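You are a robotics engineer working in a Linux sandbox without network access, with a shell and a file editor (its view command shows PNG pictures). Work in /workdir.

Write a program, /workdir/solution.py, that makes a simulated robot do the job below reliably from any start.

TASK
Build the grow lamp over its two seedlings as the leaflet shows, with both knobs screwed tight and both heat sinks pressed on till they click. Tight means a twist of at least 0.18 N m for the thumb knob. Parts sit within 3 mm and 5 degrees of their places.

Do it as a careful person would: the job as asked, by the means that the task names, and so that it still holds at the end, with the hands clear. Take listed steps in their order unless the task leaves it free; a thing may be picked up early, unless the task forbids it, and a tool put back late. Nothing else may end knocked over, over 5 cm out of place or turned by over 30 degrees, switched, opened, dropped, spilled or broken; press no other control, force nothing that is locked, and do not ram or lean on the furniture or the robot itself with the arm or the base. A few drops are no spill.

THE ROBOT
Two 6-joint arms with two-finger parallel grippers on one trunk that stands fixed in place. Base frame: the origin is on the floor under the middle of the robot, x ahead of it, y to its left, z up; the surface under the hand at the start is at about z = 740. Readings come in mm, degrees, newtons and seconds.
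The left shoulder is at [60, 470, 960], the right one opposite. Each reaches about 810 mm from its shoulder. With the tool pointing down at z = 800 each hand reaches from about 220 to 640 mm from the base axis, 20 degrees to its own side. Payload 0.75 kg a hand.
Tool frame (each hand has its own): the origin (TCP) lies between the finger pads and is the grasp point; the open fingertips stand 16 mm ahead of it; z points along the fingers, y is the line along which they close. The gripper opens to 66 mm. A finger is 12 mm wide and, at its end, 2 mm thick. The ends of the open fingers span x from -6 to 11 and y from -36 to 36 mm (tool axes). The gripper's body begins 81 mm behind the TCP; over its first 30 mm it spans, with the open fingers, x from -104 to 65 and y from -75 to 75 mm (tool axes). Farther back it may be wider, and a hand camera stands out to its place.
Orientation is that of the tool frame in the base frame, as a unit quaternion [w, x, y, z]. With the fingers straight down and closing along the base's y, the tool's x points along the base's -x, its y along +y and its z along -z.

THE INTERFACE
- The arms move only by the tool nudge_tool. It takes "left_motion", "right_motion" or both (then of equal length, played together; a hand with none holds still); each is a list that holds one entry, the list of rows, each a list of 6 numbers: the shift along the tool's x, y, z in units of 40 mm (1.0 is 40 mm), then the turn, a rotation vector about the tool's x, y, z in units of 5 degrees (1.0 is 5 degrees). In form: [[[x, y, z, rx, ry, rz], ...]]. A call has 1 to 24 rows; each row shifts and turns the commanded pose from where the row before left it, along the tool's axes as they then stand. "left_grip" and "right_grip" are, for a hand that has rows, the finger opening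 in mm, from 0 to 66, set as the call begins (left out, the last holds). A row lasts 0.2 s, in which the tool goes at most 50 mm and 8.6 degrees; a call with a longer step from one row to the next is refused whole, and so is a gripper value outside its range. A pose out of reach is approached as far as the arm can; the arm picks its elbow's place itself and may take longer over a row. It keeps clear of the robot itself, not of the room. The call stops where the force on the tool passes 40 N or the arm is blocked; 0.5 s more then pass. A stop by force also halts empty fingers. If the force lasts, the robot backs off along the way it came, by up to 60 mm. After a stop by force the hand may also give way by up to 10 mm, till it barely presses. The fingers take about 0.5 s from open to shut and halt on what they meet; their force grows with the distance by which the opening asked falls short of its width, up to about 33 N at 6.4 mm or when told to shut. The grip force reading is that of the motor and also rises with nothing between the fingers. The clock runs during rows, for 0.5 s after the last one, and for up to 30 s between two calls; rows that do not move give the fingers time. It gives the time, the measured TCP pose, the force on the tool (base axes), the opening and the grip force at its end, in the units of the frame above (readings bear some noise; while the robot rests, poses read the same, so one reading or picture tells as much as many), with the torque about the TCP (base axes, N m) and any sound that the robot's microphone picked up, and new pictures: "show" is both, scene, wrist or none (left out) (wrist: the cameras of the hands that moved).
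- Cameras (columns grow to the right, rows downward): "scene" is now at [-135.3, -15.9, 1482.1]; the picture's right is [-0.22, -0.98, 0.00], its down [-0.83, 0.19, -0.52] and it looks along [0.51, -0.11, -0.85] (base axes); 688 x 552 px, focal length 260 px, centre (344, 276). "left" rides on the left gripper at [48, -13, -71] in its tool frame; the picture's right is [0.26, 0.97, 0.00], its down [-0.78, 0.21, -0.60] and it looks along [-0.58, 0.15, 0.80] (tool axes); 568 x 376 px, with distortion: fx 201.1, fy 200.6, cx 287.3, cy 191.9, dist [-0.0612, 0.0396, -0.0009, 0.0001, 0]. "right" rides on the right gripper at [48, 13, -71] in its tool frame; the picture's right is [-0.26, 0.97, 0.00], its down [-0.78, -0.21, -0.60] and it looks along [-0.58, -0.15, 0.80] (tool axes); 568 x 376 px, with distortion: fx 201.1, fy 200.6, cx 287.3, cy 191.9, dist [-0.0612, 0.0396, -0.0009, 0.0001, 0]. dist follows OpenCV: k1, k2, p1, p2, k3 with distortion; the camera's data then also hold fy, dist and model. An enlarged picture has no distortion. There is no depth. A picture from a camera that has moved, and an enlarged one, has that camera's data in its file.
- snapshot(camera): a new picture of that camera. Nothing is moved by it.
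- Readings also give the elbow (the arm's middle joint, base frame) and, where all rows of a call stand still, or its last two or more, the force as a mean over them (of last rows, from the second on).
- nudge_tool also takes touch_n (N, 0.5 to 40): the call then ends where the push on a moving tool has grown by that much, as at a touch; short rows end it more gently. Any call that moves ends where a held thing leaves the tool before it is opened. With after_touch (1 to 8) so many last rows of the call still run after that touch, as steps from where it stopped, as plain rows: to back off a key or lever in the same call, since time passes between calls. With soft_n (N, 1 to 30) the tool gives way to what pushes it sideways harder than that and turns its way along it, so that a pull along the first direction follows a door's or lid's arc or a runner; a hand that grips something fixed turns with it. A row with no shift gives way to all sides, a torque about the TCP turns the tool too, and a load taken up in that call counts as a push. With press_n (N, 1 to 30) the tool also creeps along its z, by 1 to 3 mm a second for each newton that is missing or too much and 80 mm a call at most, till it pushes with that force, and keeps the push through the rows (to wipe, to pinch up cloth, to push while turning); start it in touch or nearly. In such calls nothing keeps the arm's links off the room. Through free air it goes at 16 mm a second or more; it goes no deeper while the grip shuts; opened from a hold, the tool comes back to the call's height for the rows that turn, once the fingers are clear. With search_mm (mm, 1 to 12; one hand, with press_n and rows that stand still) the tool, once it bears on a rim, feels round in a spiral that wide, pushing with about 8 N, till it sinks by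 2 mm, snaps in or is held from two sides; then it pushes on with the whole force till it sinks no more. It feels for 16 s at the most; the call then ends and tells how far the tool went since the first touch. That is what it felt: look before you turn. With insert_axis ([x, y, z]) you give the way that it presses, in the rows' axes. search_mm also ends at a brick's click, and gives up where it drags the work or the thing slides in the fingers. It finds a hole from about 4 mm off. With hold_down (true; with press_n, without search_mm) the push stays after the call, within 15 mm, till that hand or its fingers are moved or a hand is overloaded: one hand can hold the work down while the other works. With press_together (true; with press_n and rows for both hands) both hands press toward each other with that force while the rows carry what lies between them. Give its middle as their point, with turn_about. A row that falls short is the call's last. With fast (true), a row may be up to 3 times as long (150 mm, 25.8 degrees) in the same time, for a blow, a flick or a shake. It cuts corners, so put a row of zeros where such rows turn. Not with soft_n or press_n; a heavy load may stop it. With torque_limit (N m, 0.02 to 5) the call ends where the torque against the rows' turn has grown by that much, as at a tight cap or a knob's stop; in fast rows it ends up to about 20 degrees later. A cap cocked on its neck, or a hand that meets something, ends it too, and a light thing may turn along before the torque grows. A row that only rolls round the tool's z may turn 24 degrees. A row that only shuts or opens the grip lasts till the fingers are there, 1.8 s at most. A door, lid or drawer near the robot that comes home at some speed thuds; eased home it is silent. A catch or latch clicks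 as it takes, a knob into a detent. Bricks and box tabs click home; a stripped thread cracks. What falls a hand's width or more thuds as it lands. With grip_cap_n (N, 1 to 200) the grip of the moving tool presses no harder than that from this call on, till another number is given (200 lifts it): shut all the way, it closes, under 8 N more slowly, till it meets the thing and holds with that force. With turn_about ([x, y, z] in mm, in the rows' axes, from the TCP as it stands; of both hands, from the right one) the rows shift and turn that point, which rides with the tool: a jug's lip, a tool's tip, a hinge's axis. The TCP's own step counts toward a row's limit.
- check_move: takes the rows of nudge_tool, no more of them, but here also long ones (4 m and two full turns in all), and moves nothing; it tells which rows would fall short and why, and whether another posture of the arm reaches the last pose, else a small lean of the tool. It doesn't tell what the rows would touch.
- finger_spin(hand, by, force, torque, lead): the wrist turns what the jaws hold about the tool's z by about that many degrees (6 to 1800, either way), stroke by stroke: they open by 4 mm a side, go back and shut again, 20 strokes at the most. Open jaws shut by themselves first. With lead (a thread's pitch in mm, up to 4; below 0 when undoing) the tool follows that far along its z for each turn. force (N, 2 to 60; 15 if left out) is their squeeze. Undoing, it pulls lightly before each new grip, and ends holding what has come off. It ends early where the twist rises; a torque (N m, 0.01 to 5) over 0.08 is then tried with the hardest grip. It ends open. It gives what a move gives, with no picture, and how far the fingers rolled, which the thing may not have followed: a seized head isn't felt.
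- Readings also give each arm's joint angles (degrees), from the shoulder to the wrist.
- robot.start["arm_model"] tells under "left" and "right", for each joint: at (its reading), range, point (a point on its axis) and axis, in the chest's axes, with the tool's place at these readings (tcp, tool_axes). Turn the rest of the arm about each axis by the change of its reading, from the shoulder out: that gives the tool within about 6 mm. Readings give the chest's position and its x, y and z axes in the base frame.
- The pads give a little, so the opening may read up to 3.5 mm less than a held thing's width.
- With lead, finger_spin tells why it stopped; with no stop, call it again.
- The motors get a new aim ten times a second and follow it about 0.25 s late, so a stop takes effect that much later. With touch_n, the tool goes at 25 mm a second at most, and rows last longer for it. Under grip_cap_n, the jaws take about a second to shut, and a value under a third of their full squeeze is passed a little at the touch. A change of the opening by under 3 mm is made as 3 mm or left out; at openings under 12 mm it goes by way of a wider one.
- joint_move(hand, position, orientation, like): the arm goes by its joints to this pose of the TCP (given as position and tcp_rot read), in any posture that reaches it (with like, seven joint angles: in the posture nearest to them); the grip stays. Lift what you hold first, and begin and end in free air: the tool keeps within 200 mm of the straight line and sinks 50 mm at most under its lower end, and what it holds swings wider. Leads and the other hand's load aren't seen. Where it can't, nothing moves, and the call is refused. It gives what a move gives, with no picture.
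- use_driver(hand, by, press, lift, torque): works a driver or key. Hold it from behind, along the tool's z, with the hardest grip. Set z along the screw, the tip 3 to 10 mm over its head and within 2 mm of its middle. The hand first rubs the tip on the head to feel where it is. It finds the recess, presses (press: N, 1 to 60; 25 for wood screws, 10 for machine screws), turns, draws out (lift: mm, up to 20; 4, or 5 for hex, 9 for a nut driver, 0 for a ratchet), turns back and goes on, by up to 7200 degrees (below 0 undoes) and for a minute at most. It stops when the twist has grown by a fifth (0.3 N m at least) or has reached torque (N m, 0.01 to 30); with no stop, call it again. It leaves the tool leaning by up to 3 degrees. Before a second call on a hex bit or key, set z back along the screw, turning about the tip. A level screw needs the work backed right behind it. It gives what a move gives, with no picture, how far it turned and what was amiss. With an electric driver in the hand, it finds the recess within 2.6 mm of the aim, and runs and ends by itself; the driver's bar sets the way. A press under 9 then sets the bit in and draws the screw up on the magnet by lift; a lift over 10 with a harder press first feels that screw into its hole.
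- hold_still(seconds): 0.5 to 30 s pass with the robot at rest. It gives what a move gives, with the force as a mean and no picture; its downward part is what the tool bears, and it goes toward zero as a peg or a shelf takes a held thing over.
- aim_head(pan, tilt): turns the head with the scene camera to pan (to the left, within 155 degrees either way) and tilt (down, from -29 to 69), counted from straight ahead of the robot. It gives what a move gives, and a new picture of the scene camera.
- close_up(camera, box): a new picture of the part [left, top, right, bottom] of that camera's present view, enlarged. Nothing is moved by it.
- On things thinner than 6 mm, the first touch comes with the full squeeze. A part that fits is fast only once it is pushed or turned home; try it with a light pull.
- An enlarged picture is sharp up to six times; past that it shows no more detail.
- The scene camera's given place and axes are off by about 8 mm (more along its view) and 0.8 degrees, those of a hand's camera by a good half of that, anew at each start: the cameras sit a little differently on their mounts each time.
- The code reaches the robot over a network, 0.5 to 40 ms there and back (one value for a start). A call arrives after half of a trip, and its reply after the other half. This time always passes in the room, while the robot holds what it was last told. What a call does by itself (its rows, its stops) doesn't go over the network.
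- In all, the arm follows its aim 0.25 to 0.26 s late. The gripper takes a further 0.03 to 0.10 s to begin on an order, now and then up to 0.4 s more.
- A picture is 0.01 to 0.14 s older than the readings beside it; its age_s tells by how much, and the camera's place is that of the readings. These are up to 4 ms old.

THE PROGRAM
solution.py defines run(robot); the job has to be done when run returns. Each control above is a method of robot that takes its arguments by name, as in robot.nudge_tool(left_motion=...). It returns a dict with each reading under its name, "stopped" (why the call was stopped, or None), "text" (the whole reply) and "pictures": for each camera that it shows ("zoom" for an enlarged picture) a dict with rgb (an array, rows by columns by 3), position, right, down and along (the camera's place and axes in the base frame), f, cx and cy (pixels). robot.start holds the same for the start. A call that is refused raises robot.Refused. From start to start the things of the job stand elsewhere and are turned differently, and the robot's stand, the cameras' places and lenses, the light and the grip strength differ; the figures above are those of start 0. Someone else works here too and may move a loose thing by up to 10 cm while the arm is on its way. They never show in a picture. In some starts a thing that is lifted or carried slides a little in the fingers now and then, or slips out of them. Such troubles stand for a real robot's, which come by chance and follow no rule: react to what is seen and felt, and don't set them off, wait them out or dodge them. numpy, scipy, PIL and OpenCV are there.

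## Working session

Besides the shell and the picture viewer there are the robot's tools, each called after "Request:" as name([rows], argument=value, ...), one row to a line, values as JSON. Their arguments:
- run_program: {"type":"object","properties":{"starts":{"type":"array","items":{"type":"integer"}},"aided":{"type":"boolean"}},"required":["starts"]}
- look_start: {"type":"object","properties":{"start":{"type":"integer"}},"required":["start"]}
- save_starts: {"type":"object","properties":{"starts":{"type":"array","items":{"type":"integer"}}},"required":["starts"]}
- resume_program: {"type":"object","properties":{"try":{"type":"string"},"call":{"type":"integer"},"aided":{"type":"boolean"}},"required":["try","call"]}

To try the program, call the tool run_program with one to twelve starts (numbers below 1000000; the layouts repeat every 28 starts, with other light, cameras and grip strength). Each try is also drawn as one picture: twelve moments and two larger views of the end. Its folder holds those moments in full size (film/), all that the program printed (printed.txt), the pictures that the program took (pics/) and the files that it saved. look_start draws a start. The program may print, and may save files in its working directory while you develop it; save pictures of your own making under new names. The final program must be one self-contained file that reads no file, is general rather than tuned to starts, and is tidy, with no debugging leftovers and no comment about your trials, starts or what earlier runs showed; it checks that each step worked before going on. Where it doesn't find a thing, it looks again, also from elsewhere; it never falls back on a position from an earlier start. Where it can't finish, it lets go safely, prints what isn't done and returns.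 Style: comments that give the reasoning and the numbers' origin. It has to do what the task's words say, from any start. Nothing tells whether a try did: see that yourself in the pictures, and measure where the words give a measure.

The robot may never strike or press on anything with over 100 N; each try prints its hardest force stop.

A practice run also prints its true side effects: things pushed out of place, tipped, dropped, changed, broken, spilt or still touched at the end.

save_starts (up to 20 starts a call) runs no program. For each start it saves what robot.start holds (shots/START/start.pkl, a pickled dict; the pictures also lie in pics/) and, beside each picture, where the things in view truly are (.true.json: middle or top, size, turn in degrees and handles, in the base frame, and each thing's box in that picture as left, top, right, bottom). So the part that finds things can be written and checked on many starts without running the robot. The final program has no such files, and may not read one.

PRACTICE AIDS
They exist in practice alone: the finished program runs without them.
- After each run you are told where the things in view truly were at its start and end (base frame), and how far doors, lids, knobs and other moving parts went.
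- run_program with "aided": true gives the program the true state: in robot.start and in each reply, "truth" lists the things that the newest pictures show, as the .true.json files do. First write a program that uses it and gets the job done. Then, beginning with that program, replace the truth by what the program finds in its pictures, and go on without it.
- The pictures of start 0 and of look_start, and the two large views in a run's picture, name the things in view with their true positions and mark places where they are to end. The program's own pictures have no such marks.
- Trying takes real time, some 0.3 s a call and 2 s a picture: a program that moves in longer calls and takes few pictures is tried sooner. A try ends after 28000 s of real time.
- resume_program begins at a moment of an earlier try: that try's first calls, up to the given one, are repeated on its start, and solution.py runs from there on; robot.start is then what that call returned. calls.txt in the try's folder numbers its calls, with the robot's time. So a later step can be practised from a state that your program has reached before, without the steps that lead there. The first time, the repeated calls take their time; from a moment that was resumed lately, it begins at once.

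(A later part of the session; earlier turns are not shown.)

```bash
cd /workdir && ls && cat build.sh && wc -l src/*.py
```

```text
build.sh
dev
lay.py
pics
runs
shots
solution.py
src
start0
#!/bin/bash
# build.sh [final] | [-s checkpoint.bin] [-n stop_after] [-q] [extra.py]
cd /workdir
if [ "$1" = final ]; then cat src/*.py > solution.py; exit; fi
S=""; N=99; V=True; X=""
while [ $# -gt 0 ]; do case $1 in -s) S=$(base64 -w0 $2); python3 -c "import pickle,zlib;print('resume at call',pickle.loads(zlib.decompress(open('$2','rb').read()))['n'])"; shift;; -n) N=$2; shift;; -q) V=False;; *) X=$1;; esac; shift; done
{ cat src/*.py; echo; echo "STATE='$S'; STOP_AFTER=$N; VERBOSE=$V; TRACED='mount pick put let_go calibrate screw press drag make_room set_aside open_up recover survey find_lamp move_lamp forget'.split()"; cat dev/wrap.py $X; } > solution.py
python3 -c "exec(open('solution.py').read())"
   93 src/00_head.py
  145 src/10_shapes.py
  138 src/15_parts.py
  172 src/20_vision.py
  193 src/30_arm.py
  229 src/40_rig.py
  203 src/45_survey.py
  205 src/50_plan.py
  220 src/55_handling.py
  243 src/60_job.py
 1841 total
```

```bash
cd /workdir && cat src/55_handling.py
```

```text
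# ---------------------------------------------------------------- picking and placing

class Handler(Planner):
    """Picks parts up and puts them in their places, looking before and after each contact."""

    def sight(self, arm, thing, sink=3.0, tilt=0.7):
        """Measure a part with the hand's camera; tells whether it stands about where it was thought to."""
        kind = thing.kind
        reach, spin = (8, 8) if thing.measured else (14, 12 if kind.radius > 40 else 90)
        spin = min(spin, kind.symmetry / 2)
        view = self.view(arm, apply(thing.pose, kind.shape.hull), reach + 3)
        m, share, _ = locate([view], kind.shape, thing.pose, (reach, reach, sink, 0, 0, spin),
                             (5, 5, sink / 2, tilt, tilt, 5 if spin else 0.01), self.others(thing))
        if share > SEEN:
            thing.pose, thing.measured = m, True
        return share > SEEN

    def sight_load(self, arm):
        """Measure how the load lies in the fingers; it may have slid or swung between the pads."""
        thing, kind = arm.load, arm.load.kind
        view = self.view(arm, apply(thing.pose, kind.shape.hull), 5)
        m = view.tool @ arm.hold
        pads = inv(m) @ upright(apply(view.tool, (0, 0, 9)), yaw_of(view.tool))
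        spin = 12 if kind in (KNOB, SINK) else 0  # these two may turn as the fingers shut
        # The fingers' gap shows that it is there, so a poorer match will do against a background of its colour.
        best = 0.7 * SEEN
        for extent in ((3, 2.5, 2, 0, 3, spin), (5, 1.5, 8, 0, 3, spin), (4, 1.5, 4, 0, 14, spin)):
            found, share, _ = locate([view], kind.shape, m, extent, (3, 2, 3, 1, 5, 3 if kind.symmetry else .01),
                                     frame=pads)
            if share > best:
                arm.hold, best = inv(view.tool) @ found, share + 0.05
            if best > 0.7:
                break
        thing.pose = arm.tool @ arm.hold

    def sight_mark(self, arm, place, mark, kind):
        """Measure the place with the camera that measures the part, so that their errors cancel."""
        hull, focus, found = apply(mark.pose, mark.kind.shape.hull), place.focus(mark), []
        frame = inv(mark.pose) @ upright(focus, yaw_of(mark.pose))
        for reach, spin in ((4, 2 * (mark.kind is BAR)), (12, 5 * mark.kind.keyed)):
            view = self.view(arm, hull[norm(hull - focus, axis=1) < kind.surround], reach + 1)
            found.append(locate([view], mark.kind.shape, mark.pose, (reach, reach, 2, 0, 0, spin),
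                                (3, 3, 1.5, .4, .4, 1 + spin if mark.kind.symmetry else .01), self.others(mark), frame))
            if found[-1][1] > SEEN + 0.1:
                break
        m, share, _ = max(found, key=lambda match: match[1])
        if share > SEEN:
            if norm((m - mark.pose)[:2, 3]) > 6:
                self.move_lamp(mark.pose, m)
            mark.pose, mark.seen_from = m, norm(view.camera[:3, 3] - focus)
        return share > SEEN

    def approach(self, arm, thing, tool):
        """Go over the thing and measure it. One that is not there is searched for, and False is given."""
        self.travel(arm, raised(tool, thing.kind.hover))
        if self.sight(arm, thing):
            return True
        self.forget(thing)
        self.survey(thing.at)
        return False

    def reach_down(self, arm, kind, tool):
        """From over a part down to its grip."""
        arm.glide(raised(tool, kind.hover - 6), side=1.2, spin=1.5)
        arm.line(raised(tool, 4), 10)
        if arm.tool[2, 3] > tool[2, 3] + 10:
            raise Trouble(f"the fingers met something over the {kind.name}")
        arm.line(tool)
        if abs(arm.tool[2, 3] - tool[2, 3]) > 1.5:
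            arm.line(tool)  # now with the aim put right

    def shut(self, arm, kind, force):
        gap = arm.grip(0, force, 4)
        if not kind.width - 4.5 < gap < kind.width + 2:
            raise Trouble(f"the fingers shut to {gap} mm on the {kind.name}")

    def pick(self, arm, thing, grip):
        """Take the thing with that grip. Gives False, with nothing touched, if it stands otherwise than planned."""
        kind, planned, guessed = thing.kind, thing.pose, not thing.measured
        arm.opening = kind.opening
        if not self.approach(arm, thing, standing(planned) @ kind.grip(*grip)):
            return False
        turned = wrap(yaw_of(thing.pose) - yaw_of(planned))
        if kind.keyed and abs(turned) > 6:
            return False
        tool = standing(thing.pose) @ kind.grip(grip[0] - turned * (not kind.keyed), *grip[1:])
        # The head's camera places things only to some millimetres, which is too coarse for a narrow squeeze.
        for other in self.loose(*SMALL):
            if not other.measured and in_way(apply(tool, gripper_points(kind.opening)), other, 15):
                guessed |= self.sight(arm, other)
        if guessed and self.strain(arm, tool, kind.opening, self.ground(thing), kind.hover) == np.inf:
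            return False
        self.reach_down(arm, kind, tool)
        self.shut(arm, kind, kind.force)
        # The fingers centre the part between them.
        arm.load, arm.hold, arm.source = thing, inv(arm.tool) @ thing.pose, (thing.pose, grip)
        arm.hold[1, 3] -= apply(arm.hold, inv(thing.pose)[:3] @ np.append(tool[:3, 3], 1))[1]
        arm.line(raised(arm.tool, 30), 10, 0)
        return True

    def let_go(self, arm, kind):
        """Ease off, open, and rise clear of the part."""
        arm.relax()
        arm.load = None
        arm.grip(kind.opening, rows=2)
        arm.line(raised(arm.tool, kind.hover), 12)

    def peeks(self, arm, place, mark, tool):
        """Poses near the place from which the camera sees that mark past the load, the best first."""
        ground, thing, found = self.ground(), arm.load, [(-np.inf, raised(tool, place.clear + 20))]
        level, focus = upright(tool[:3, 3], yaw_of(tool)), place.focus(mark)
        far = apply(inv(level), focus)[0] * (thing.kind is BAR)
        for ahead, aside, above in itertools.product(np.arange(min(far, 0) - 25, max(far, 0) + 26, 25),
                                                     (-50, -25, 0, 25, 50), (20, 35)):
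            m = shifted(tool, level[:3, :3] @ (ahead, aside, place.clear + above))
            if arm.slack(m) < 0 or ground.headroom(self.body(arm, arm.angles(m), arm.gap))[0] < 8:
                continue
            view = self.masked(View(arm.lens, m @ arm.mount), arm, m)
            edges = view.outline(mark.kind.shape, mark.pose, [(thing.kind.shape, m @ arm.hold)])[0]
            seen = edges.weight[norm(apply(mark.pose, edges.at) - focus, axis=1) < thing.kind.surround].sum()
            found.append((np.log(1 + seen * view.scale(focus)) - norm([ahead, aside, above]) / 250, m))
        return [m for _, m in sorted(found, key=lambda option: -option[0])]

    def put(self, arm, place, grip):
        """Bring the load into its place, with that grip's heading; it is still held afterwards."""
        kind = arm.load.kind
        # The load's turn at its place follows from how it lies in the fingers.
        turned = wrap(grip[0] + 180 - yaw_of(arm.tool) + yaw_of(arm.load.pose))
        turned = np.round(turned / kind.symmetry) * kind.symmetry if kind.keyed and place.carrier else turned

        def seated():
            return place.pose @ upright((0, 0, 0), turned) @ inv(arm.hold)

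        if not place.carrier:
            self.travel(arm, raised(seated(), 25))
            self.sight_load(arm)
            arm.line(raised(seated(), 12))
            self.lower(arm, place, seated(), 12)
            return
        for attempt in range(4):
            for mark in sorted(place.marks, key=lambda mark: -norm(place.focus(mark) - seated()[:3, 3])):
                for m in self.peeks(arm, place, mark, seated())[:7:3]:
                    self.travel(arm, m)
                    self.sight_load(arm)
                    if self.sight_mark(arm, place, mark, kind):
                        break
                else:
                    raise Trouble(f"the place for the {kind.name} is not seen")
            if self.feel_in(arm, place, seated, attempt):
                return
        raise Trouble(f"the {kind.name} does not go in")

    def feel_in(self, arm, place, seated, attempt):
        """Try the spot that was measured, then a spiral round it; tells whether the load went in."""
        kind, least, enough = arm.load.kind, -np.inf, place.depth / 2
        if kind.thread:
            # A knob slides on by only 3 mm, too little to tell by sight alone. So its height on top of the stud
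            # is felt first: off its bore, along the line of the pads, which keep it from tipping.
            top = self.tap(arm, place, seated() @ pose((0, 6 * (-1) ** attempt, 0)))
            least, enough = kind.thread / 2, kind.thread + np.clip(top - kind.thread - 1.6, 0, 2.4)
            self.back_off(arm, place, top)
        for i, radius in enumerate((0, 1.0, 1.3, 1.6, 1.9, 2.2)):
            angle, tool = 2.4 * (7 * attempt + i), seated()  # the golden angle spreads the tries evenly
            twist = 0.5 * radius * kind.per_mm * np.sin(1.7 * angle) * (kind not in SMALL)
            aside = radius * np.array([np.cos(angle), np.sin(angle), 0])
            height = self.tap(arm, place, shifted(swivel(tool[:3, 3], twist) @ tool, aside))
            if least < height < enough:
                return True
            self.back_off(arm, place, height)
        return False

    def back_off(self, arm, place, height):
        arm.line(raised(arm.tool, max(place.depth + 12 - height, 12)), 8, 0)
        self.sight_load(arm)

    def lower(self, arm, place, tool, level):
        """From that level over the tool's pose, lower the load till it is held up; gives its height over its seat."""
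        seat = (tool @ arm.hold)[2, 3]
        height = arm.load.at[2] - seat
        while level > -9:
            # The arm presses with 2 N for each mm that it stays behind, so steps are short near the rim and the seat.
            before, step = height, 7 if 8 < height < place.depth - 4 else 4
            level -= step
            arm.line(raised(tool, level), 3, 0)
            height = arm.load.at[2] - seat
            if height > level + 2.5 and (height > before - step / 3 or height < 1.5):
                break
        return height

    def tap(self, arm, place, tool):
        """Bring the load straight down on its place once; gives how high over its seat it then is."""
        load, level = arm.load, place.depth + 4
        if norm((arm.tool - tool)[:2, 3]) > 8:
            arm.line(raised(tool, max(place.clear + 18, (arm.true_pose(arm.plan) - tool)[2, 3] - 10)))
            arm.line(raised(tool, level + 10))
        arm.glide(raised(tool, level), arm.hold[:3, 3], 0.6, 0.5 * load.kind.per_mm)
        height = self.lower(arm, place, tool, level)
        # The bar swings between the pads if only one end finds its stud, and a knob's slide in them would mislead.
        if load.kind is KNOB or load.kind is BAR and height < place.depth - 4:
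            self.sight_load(arm)
            ends = np.outer((-1, 1), (STUD * (load.kind is BAR), 0, 0))
            height = apply(load.pose, ends)[:, 2].max() - place.pose[2, 3]
        return height

    def sits(self, arm, thing, place):
        """Whether the part that was just let go is seen seated in its place."""
        if not self.sight(arm, thing, sink=6, tilt=3):
            self.forget(thing)
            raise Trouble(f"the {thing.kind.name} is not seen where it was put")
        # A part that looks amiss gets a second chance, with its place measured from this very pose.
        for again in (False, True):
            for mark in place.marks * again:
                self.sight_mark(arm, place, mark, thing.kind)
            miss = inv(place.pose) @ thing.pose
            askew = abs(wrap(yaw_of(miss), thing.kind.symmetry)) if thing.kind.keyed and place.carrier else 0
            if norm(miss[:2, 3]) < 4 and miss[2, 3] < 3 and max(tilt_of(miss), askew) < 3.5:
                return True
        return False
```

```bash
cd /workdir && cat src/60_job.py
```

```text
# ---------------------------------------------------------------- the job

PITCH = 1.2  # of the studs' thread (mm a turn)
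# A knob runs free with under 0.05 N m and must reach 0.18. Gripped with 20 N it slips at about 0.3.
SNUG, TIGHT = 0.15, 0.24


class Builder(Handler):
    """Builds the lamp in the leaflet's order."""

    def screw(self, arm, place, grip):
        """Turn the held knob down its stud, stroke by stroke; tells whether it came tight."""
        knob, tool = arm.load, arm.tool
        span = self.strokes(arm, place.pose, self.grips(arm, KNOB, place.pose, self.ground(), place.clear + 20))[grip]
        axis, full = apply(tool, arm.hold[:3, 3]), 360 * KNOB.thread / PITCH
        arm.load, turned, twists, force = None, 0, [0.0], 23
        self.forget(knob)  # should a grip fail now, it must not be lifted off: that would pull the post out

        def joints(angle, turned):
            """The hand at this angle of a stroke. It follows the thread, and presses till that has caught."""
            return arm.angles(raised(swivel(axis, -angle) @ tool, -KNOB.thread * min(turned / full, 1) - 3 * (turned < 300)))

        def stroke(end, piece, force, limit):
            """Grip, turn piece by piece, let go and come back; tells whether the twist passed the limit."""
            nonlocal turned
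            self.shut(arm, KNOB, force)
            angle, passed = 0, False
            while angle < end and not passed:
                step = min(piece, end - angle)
                arm.follow([joints(angle + part, turned + part) for part in np.linspace(0, step, 8)], 40, 0)
                angle, turned = angle + step, turned + step
                # The last joint is a soft spring: how far it stays behind tells the twist better than the readings do.
                twists.append(STIFFNESS[5] * arm.sign * np.radians(arm.plan - arm.q)[5] / -tool[2, 2])
                passed = turned > full and twists[-1] - np.median(twists) > limit
            arm.relax()
            arm.grip(42)
            # An upright hand only turns its last joint, and may do that fast.
            back = [joints(part, turned) for part in np.linspace(angle, 0, 28)]
            arm.follow(back, 35 if grip[1] else 110, fast=not grip[1])
            if norm((arm.tool - arm.true_pose(arm.plan))[:3, 3]) > 3:
                arm.glide(arm.true_pose(arm.plan), side=1.5, spin=3)
            return passed

        tight = False
        while not tight and turned < 2 * full and force < 33:
            # Slipping on the lobes, the twist comes and goes every 45 degrees; so pieces end at changing phases.
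            if stroke(span, 67.5 if turned + span < full else 22.5, 20, SNUG):
                if stroke(40, 4, force, TIGHT):
                    tight = turned > full + 150  # that much may be lost till the thread catches, and in the grips
                else:
                    force += 2
        knob.pose = place.pose
        self.things.append(knob)
        return tight

    def press(self, sink):
        """Push a heat sink straight down, harder and harder, till it snaps."""
        cost, *choice = self.best_grip(FINS, sink.pose, self.ground(sink))
        if cost == np.inf:
            raise Trouble("no hand reaches the top of the heat sink")
        arm, grip = choice
        arm.opening = FINS.opening
        self.travel(arm, raised(standing(sink.pose) @ FINS.grip(*grip), FINS.hover))
        tool = standing(sink.pose) @ FINS.grip(*grip)
        arm.glide(raised(tool, 5), side=1.2, spin=3)
        arm.line(raised(tool, -2), 3, 0)
        seat, tip, drift = arm.tool, (0, 0, 16), np.zeros(3)
        for force in range(10, 54, 4):
            # The joints are springs of unlike stiffness; each is led by just what it bears under an upright force.
            joints, axes, here = arm.chain(arm.q + arm.zero)
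            torques = np.cross(axes, apply(here, tip) - joints) @ UP * -force / 1000
            miss = apply(here, tip) - apply(seat, tip)
            drift = (drift - 0.5 * miss) * (1, 1, 0) + miss * UP
            lead = arm.angles(shifted(seat, drift)) + np.degrees(torques / STIFFNESS)
            if arm.follow(np.linspace(arm.plan, lead, 3)[1:], None, 0) or self.snapped or norm(miss) > 8:
                break
        arm.relax()
        arm.line(raised(arm.tool, FINS.hover + 5), 8, 0)
        if not self.snapped:
            raise Trouble("the heat sink has not snapped on")
        return True

    def carry(self, thing, arm, grip, place, end):
        """Take the thing to a place, and screw it down there if it needs that; tells whether it is there."""
        if not self.pick(arm, thing, grip):
            return False
        self.snapped = False
        self.put(arm, place, end)
        loose = thing.kind.thread and place.carrier and not self.screw(arm, place, end)
        self.let_go(arm, thing.kind)
        if not self.snapped and not self.sits(arm, thing, place):
            return False
        if loose:
            self.doubts.append(f"a {thing.kind.name} is on its stud but not tight")
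        return True

    def set_aside(self, thing, taboo=np.zeros((0, 3))):
        starts = {arm: self.grips(arm, thing.kind, thing.pose, self.ground(thing)) for arm in self.arms}
        cost, *move = self.plan_aside(thing, starts, taboo)
        if cost < np.inf:
            self.carry(thing, *move)
        return cost < np.inf

    def drag(self, bar, arm, tools):
        """Pull the bar along with the shut fingers in one of its big holes, then find it anew."""
        planned = bar.pose
        arm.opening = 0.0
        if not self.approach(arm, bar, tools[0]) or span_of(planned, bar.pose) > 8:
            return
        first, last = (shifted(m, (bar.pose - planned)[:3, 3] * (1, 1, 0)) for m in (tools[0], tools[-1]))
        self.reach_down(arm, BAR, first)
        arm.line(last, 8, 0)
        arm.line(between(last, first, 1 / len(tools)), 8, 0)
        arm.line(raised(arm.tool, BAR.hover), 10, 0)
        self.forget(bar)
        self.survey(last[:3, 3])

    def make_room(self, things, coming=(), gone=()):
        """Do the next thing that brings one of these parts within reach: set a neighbour aside, or drag it."""
        cost, *way = cheapest((*self.plan_room(thing, coming, gone), thing) for thing in things)
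        if cost < np.inf:
            aside, taboo, drag, thing = way
            if not aside:
                return self.drag(thing, *drag)
            if any(self.set_aside(other, taboo) for other in sorted(aside, key=lambda other: -other.kind.height)):
                return None
        raise Trouble(f"no grip reaches the {things[0].kind.name}")

    def free_bar(self):
        """Work towards a grip on the bar that will still be possible beside pots and posts; tells if there is one."""
        coming, gone = self.lamp()[:4], self.loose(POT, POST)
        for bar in self.loose(BAR):
            if self.best_grip(BAR, bar.pose, self.ground(bar, *gone, coming=coming))[0] == np.inf:
                self.make_room([bar], coming, gone)
                return False
        return True

    def open_up(self):
        """Fetch one part out that the standing lamp would shut in; tells whether none is left."""
        lamp = self.lamp()
        for thing in self.loose(KNOB, SHADE, MODULE, SINK):
            now, later = (self.best_grip(thing.kind, thing.pose, self.ground(thing, coming=coming))[0] for coming in ((), lamp))
            if later > max(4.5, now + 1.5) and self.set_aside(thing):
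                return False
        return True

    def fit_one(self, kind, place):
        """Make the next move that gets a part of this kind into the place; gives the part once it is there."""
        if not self.loose(kind):
            raise Trouble(f"no loose {kind.name} is to be seen")
        cost, *move = cheapest((*self.plan(thing, place), thing) for thing in self.loose(kind))
        if cost == np.inf:
            return self.make_room(self.loose(kind))
        arm, grip, target, end, thing = move
        if self.carry(thing, arm, grip, target, end) and target is place:
            thing.fitted = True
            return thing
        return None

    def recover(self):
        """After a mishap: get clear, set down what is still held, and see where everything stands."""
        self.call("hold_still", seconds=1)
        for arm in self.arms:
            if arm.lost_load():
                self.things.remove(arm.load)
                arm.load = None
            if not arm.load and 3 < arm.gap < 60:
                arm.grip(min(66, arm.gap + 12))
        arm = self.active
        near = arm.tool[:3, 3]
        if arm.slack(raised(arm.tool, 40)) > -2:
            arm.line(raised(arm.tool, 40), 10, 0)
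        if thing := arm.load:
            source, grip = arm.source
            cost, *move = self.plan_aside(thing, {arm: {grip: 0}})
            self.put(arm, *move[2:] if cost < np.inf else (Place(None, source[:3, 3], yaw=yaw_of(source)), grip))
            self.let_go(arm, thing.kind)
            self.forget(thing)
        self.survey(near)

    def persist(self, step, *arguments):
        """Repeat a step till it gives a result; a mishap is put right and the step taken up again."""
        mishaps, upset = 0, False
        for _ in range(25):
            try:
                if upset:
                    self.recover()
                    upset = False
                if result := step(*arguments):
                    return result
            except Trouble as trouble:
                mishaps, upset = mishaps + 1, True
                if mishaps > 4:
                    raise
                print("Mishap:", trouble)
        raise Trouble("the same step is tried over and over")

    def mount(self, kind, place):
        return self.persist(self.fit_one, kind, place)

    def build(self):
        sides = (1, -1)
        saucer = self.mount(SAUCER, Place(self.base, (0, 0, PLATE), 6))
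        self.persist(self.free_bar)
        for side in sides:
            self.mount(POT, Place(saucer, (side * HOLE, 0, 2.5), 10))
        self.persist(self.open_up)
        posts = [self.mount(POST, Place(self.base, (side * STUD, 0, PLATE), 38 - PLATE)) for side in sides]
        bar = self.mount(BAR, Studs(posts))
        for post in posts:
            self.mount(KNOB, Place(post, (0, 0, SHOULDER + BAR_TOP), POST_TOP - SHOULDER - BAR_TOP))
        shades = [self.mount(SHADE, Place(bar, (side * HOLE, 0, -12), 26)) for side in sides]
        for shade in shades:
            self.mount(MODULE, Place(shade, (0, 0, 37), 7))
        for shade in shades:
            sink = self.mount(SINK, Place(shade, (0, 0, 37), 7, over=11, guide=bar))
            if not self.snapped:
                self.persist(self.press, sink)

    def withdraw(self):
        """Leave the work with empty hands, well clear of it."""
        try:
            if any(arm.load for arm in self.arms):
                self.recover()
            for arm in self.arms:
                self.park(arm)
        except Trouble as trouble:
            print("Not done: getting the hands clear;", trouble)


def run(robot):
    builder = Builder(robot)
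    try:
        builder.prepare()
        builder.build()
    except (Trouble, robot.Refused) as trouble:
        print("Giving up:", trouble)
    builder.withdraw()
    undone = builder.doubts + [f"{left} x {kind.name} not fitted" for kind, count in STOCK.items() if kind is not HOLDER
                               for left in [count - sum(thing.fitted for thing in builder.all(kind))] if left]
    print("Not done: " + "; ".join(undone) if undone else "The lamp is built.")
```

```bash
cd /workdir && ./build.sh && cat src/00_head.py src/15_parts.py
```

```text
import copy
import itertools
import re

import cv2
import numpy as np
from scipy import ndimage
from scipy.optimize import least_squares
from scipy.spatial.transform import Rotation

inv = np.linalg.inv
norm = np.linalg.norm
TABLE = 740.0  # height of the work top (task text)
UP = np.array([0.0, 0.0, 1.0])


class Trouble(Exception):
    """A step did not work out."""


# ---------------------------------------------------------------- poses (mm, degrees)

def turn(vector):
    return cv2.Rodrigues(np.radians(np.asarray(vector, float)))[0]


def turn_of(rot):
    return np.degrees(Rotation.from_matrix(rot).as_rotvec())


def pose(at=(0, 0, 0), by=(0, 0, 0)):
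    """4x4 pose from a position and a rotation (vector or matrix)."""
    m = np.eye(4)
    m[:3, :3] = by if np.ndim(by) == 2 else turn(by)
    m[:3, 3] = at
    return m


def apply(m, points):
    return np.asarray(points) @ m[:3, :3].T + m[:3, 3]


def shifted(m, by):
    return pose(by) @ m


def raised(m, height):
    return shifted(m, height * UP)


def yaw_of(m):
    return np.degrees(np.arctan2(m[1, 0], m[0, 0]))


def tilt_of(m):
    return np.degrees(np.arccos(np.clip(m[2, 2], -1, 1)))


def upright(at, yaw=0.0):
    return pose(at, (0, 0, yaw))


def standing(m):
    return upright(m[:3, 3], yaw_of(m))


def swivel(point, angle):
    """A turn about the upright line through a point."""
    return upright(point, angle) @ pose(-np.asarray(point))


def wrap(angle, period=360.0):
    return (angle + period / 2) % period - period / 2


def between(a, b, part):
    """The pose that part of the straight way from a to b."""
    return pose(a[:3, 3] + part * (b[:3, 3] - a[:3, 3]),
                turn(part * turn_of(b[:3, :3] @ a[:3, :3].T)) @ a[:3, :3])


def span_of(a, b):
    """The length of that way; a degree of turn counts as 5 mm."""
    return max(norm(b[:3, 3] - a[:3, 3]), 5 * norm(turn_of(a[:3, :3].T @ b[:3, :3])))


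def tool_pose(at, heading=0.0, lean=0.0):
    """Fingers down, then leant towards heading; they close level, across the heading.

    The hand camera looks along the heading. With a positive lean it hangs under the fingers.
    """
    return pose(at, turn((0, 0, heading)) @ turn((0, 180 - lean, 0)))



# ---------------------------------------------------------------- the parts (sizes measured in close-ups)

HOLE, STUD = 52.0, 118.0  # from the lamp's middle to its big holes and to its posts
PLATE, SHOULDER, POST_TOP, BAR_TOP = 14.5, 140.0, 164.0, 14.0


class Kind:
    """A sort of part: its shape, and how it is gripped.

    symmetry is the turn that leaves it looking the same (0: round); keyed says that its turn counts at its
    place. tip is the lowest height on it that the fingertips may go to; headings and offsets list the grips.
    fill is how much of its picture must have its colour; thread how far it has to be screwed down.
    """

    def __init__(self, name, shape, symmetry=0, keyed=False, width=0.0, tip=0.0, headings=range(0, 360, 15),
                 offsets=(0,), force=200, bulk=None, fill=0.5, thread=0.0):
        self.name, self.shape, self.symmetry, self.keyed = name, shape, symmetry, keyed
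        self.width, self.tip, self.headings, self.offsets, self.force = width, tip, headings, offsets, force
        self.bulk = [solid.hull for solid in shape.solids + ((bulk,) if bulk else ())]
        self.height = max(hull[:, 2].max() for hull in self.bulk)
        self.radius, self.fill, self.thread = norm(shape.hull[:, :2], axis=1).max(), fill, thread
        self.opening = min(66.0, width + 20)
        self.hover = self.height - tip + 12  # how far above the grip the open fingers are clear of it
        self.per_mm = np.degrees(1 / max(shape.high[0], 25))  # the turn that moves its ends by 1 mm
        self.surround = 35 if name == "bar" else shape.high[0] * 1.25 + 15  # how much round its place is looked at

    def grip(self, heading, lean, offset=0.0):
        """The tool's pose in the part's frame. The pads bear 9 mm ahead of the TCP and end 16 mm ahead of it."""
        c, s = np.cos(np.radians(lean)), np.sin(np.radians(lean))
        return upright((0, 0, 0), heading) @ tool_pose((-offset - 9 * s, 0, self.tip + 16 * c + 6 * s), 0, lean)


BASE = Kind("base", Shape(
    Solid(WHITE, [(0, 0), (3.6, 0), (6, 2.4, .4), (6, PLATE - 2.4, .4), (3.6, PLATE, .4), (0, PLATE)],
          core=(130, 44), spacing=6),
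    Solid(WHITE, [(5.8, 14), (9, 14), (9, 20.5, .2, .2), (5.8, 20.5, .2, .3)], core=(90, 33), spacing=6),
    *[Solid(BLACK, [(10.3, 10), (14.3, 10), (14.3, PLATE, 1, 1, 1), (14.3, 38, 1, .5), (12.3, 38, 0, .3),
                    (10.3, 36, 0, .3)], (x, 0), (0, 0)) for x in (-STUD, STUD)]), 180)

SAUCER = Kind("saucer", Shape(
    Solid(GREEN, [(0, 0), (7.3, 0), (8, 1, 1), (8, 12.2, 1), (7.2, 13, 1), (5.3, 13, 0, .3), (5.3, 2.5), (0, 2.5)],
          core=(87, 30), spacing=4),
    *[Solid(GREEN, [(21.4, 2.5, 0, .2), (24, 2.5, 0, .2), (24, 12.5, .7, .7), (21.4, 12.5, .7, .7)], (x, 0))
      for x in (-HOLE, HOLE)],
    Solid(GREEN, [(0, 2.5), (6, 2.5), (6, 33.3, .4, .3), (0, 34)], core=(0, 9.5))),
    180, True, width=12, tip=14, headings=(90, 270))

# Only the pot is fitted in pictures, but its leaves take room. It is thin plastic, so the grip is capped.
POT = Kind("pot", Shape(
    Solid(CLAY, [(0, 0), (20.1, 0, 1, 0, 1), (24.3, 38.5), (26.2, 38.5, 1, .3, 1), (26.2, 50.5, 1, .5),
                 (24.1, 50.5, 0, 1), (24.1, 46), (0, 46)])),
    width=52.4, tip=33, force=15, fill=0.12, bulk=Solid(GREEN, [(0, 50), (30, 50), (30, 80), (0, 80)]))

POST = Kind("post", Shape(
    Solid(STEEL, [(0, 0), (9.7, .3, 1, .5), (10, 1, 0, 0, .5), (10, SHOULDER - 1), (9.7, SHOULDER - .3, 1, .5),
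                  (9, SHOULDER), (0, SHOULDER)], core=(0, 0), bevel=0.28),
    Solid(STEEL, [(0, SHOULDER), (3.9, SHOULDER, 0, 0, .5), (3.9, 162, .3, 0, .5), (2.95, POST_TOP, 1, .5),
                  (0, POST_TOP)], spacing=1.2)),
    90, True, width=20, tip=105, headings=(0, 90, 180, 270))

HOLDER = Kind("post holder", Shape(
    Solid(WOOD, [(0, 0), (5, 0, 1), (5, 10, 1, .3), (0, 10)], core=(17, 53), spacing=4),
    *[Solid(WOOD, [(11.7, 9), (16.7, 9, 0, 0, .5), (16.7, 28, .5, .5), (11.7, 28, 0, .7)], (0, y), (0, 0))
      for y in (-33, 33)]), 180, fill=0.3)

BAR_BORES = [(sign * x, 0, r) for sign in (-1, 1) for x, r in ((HOLE, 18.2), (STUD, 4.2))]
BAR = Kind("bar", Shape(
    Solid(WHITE, [(0, 0), (5, 0, .7, 0, .5), (5, BAR_TOP, .7, .3), (0, BAR_TOP)], core=(129, 21), spacing=5),
    *[Solid(WHITE, [(r, 0, .3, .3), (r + 2, 0), (r + 2, BAR_TOP), (r, BAR_TOP, 1, 1)], (x, y), spacing=1 + r / 12)
      for x, y, r in BAR_BORES], bores=BAR_BORES),
    180, True, width=52, tip=1.5, headings=(0, 180), offsets=(0, 30, 60, 90, 115))

KNOB = Kind("knob", Shape(
    Solid(BLACK, [(0, 0), (9, 0, 1, .5, 1), (9, 15), (0, 15)], spacing=1.5),
    Solid(BLACK, [(0, 13.5), (13.8, 13.5, 1, .2), (13.8, 24.8, 1, .2), (12.6, 26, 1, .2), (0, 26)],
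          spacing=1.2, lobes=0.7)),
    45, width=28.5, tip=11, thread=7)

SHADE = Kind("shade", Shape(
    Solid(BLACK, [(14, 0), (16.4, 0, 1), (17.9, 1.5, 1, 0, 1), (17.9, 26), (23, 26, 1, .2, 1), (23, 37, 1, .4),
                  (20, 37, 0, .2, 1), (20, 42.5, 1, .2), (18.5, 44, 1, .4), (14.5, 44, 0, .3), (13.3, 42.8, 0, .3),
                  (13.3, 36), (8.8, 36, .5, .3), (8.8, 26, .5, .3)])),
    width=46, tip=27.5)

MODULE = Kind("light module", Shape(
    Solid(PINK, [(0, 0), (12, 0, 1), (13, 1, 1, 0, 1), (13, 17, 1, .2), (12, 18, 1, .2), (9, 18, 0, 1),
                 (6, 18, 0, 1), (3, 18, 0, 1), (0, 18)], spacing=2)),
    width=26, tip=9)

SINK = Kind("heat sink", Shape(
    Solid(BLUE, [(0, 17), (20.4, 17), (20.4, 0), (24, 0, 1, .5, 1), (24, 22, 1, .3), (0, 22)]),
    *[Solid(BLUE, [(0, 21), (1, 21, 0, 0, .3), (1, 31, .7, .4), (0, 31)], (6 * i, 0), (0, half - 1), spacing=3.5)
      for i, half in enumerate((14, 19.7, 22.6, 23.6, 22.6, 19.7, 14), -3)]),
    180, True, width=48, tip=4)

# The shut fingertips press on top of the fins, across them so that they can't wedge between two.
FINS = Kind("heat sink", SINK.shape, width=-20, tip=31, headings=[h % 360 for h in range(-45, 226, 15) if not 45 < h < 135])

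# Sections of one finger: z, x from and to, y from and to (outwards from its pad); tool axes.
FINGER = [(17, -6.5, 7.5, 0, 3), (-25, -17, 19, 1.5, 20), (-50, -24, 26, 3, 29), (-64, -28, 30, 4, 31)]


def finger_sections(gap, side):
    return np.array([[(x, side * (gap / 2 + y), z) for x in (x0, x1) for y in (y0, y1)]
                     for z, x0, x1, y0, y1 in FINGER], float)


def grid(*spans, pitch=14.0):
    """Points that fill a box."""
    return np.array(list(itertools.product(*[np.linspace(a, b, int(np.ceil((b - a) / pitch)) + 1) for a, b in spans])))


# The gripper behind its fingers, with some room to spare: finger rail, camera bracket, camera, motor.
BODY = np.vstack([grid((-36, 36), (-80, 80), (-74, -74)), grid((-24, 24), (-80, 80), (-112, -112)),
                  grid((-109, -36), (-48, 48), (-76, -76)), grid((-109, -109), (-48, 48), (-140, -90)),
                  grid((40, 70), (-36, 36), (-60, -60)), grid((72, 72), (-36, 36), (-115, -74)),
                  grid((45, 45), (-42, 42), (-225, -120))])


def gripper_points(gap):
    corners = np.array([finger_sections(gap, side) for side in (-1, 1)])
    fingers = np.linspace(corners[:, :-1], corners[:, 1:], 4).reshape(-1, 3)
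    return np.vstack([fingers - (0, 0, 1), BODY])


class Thing:
    """A part as last seen."""

    def __init__(self, kind, m):
        self.kind, self.pose = kind, m
        self.measured = self.fitted = False  # seen by a hand's camera; built in
        self.seen_from = 1000.0  # the camera's distance when it was last measured as a place for another part

    @property
    def at(self):
        return self.pose[:3, 3]
```

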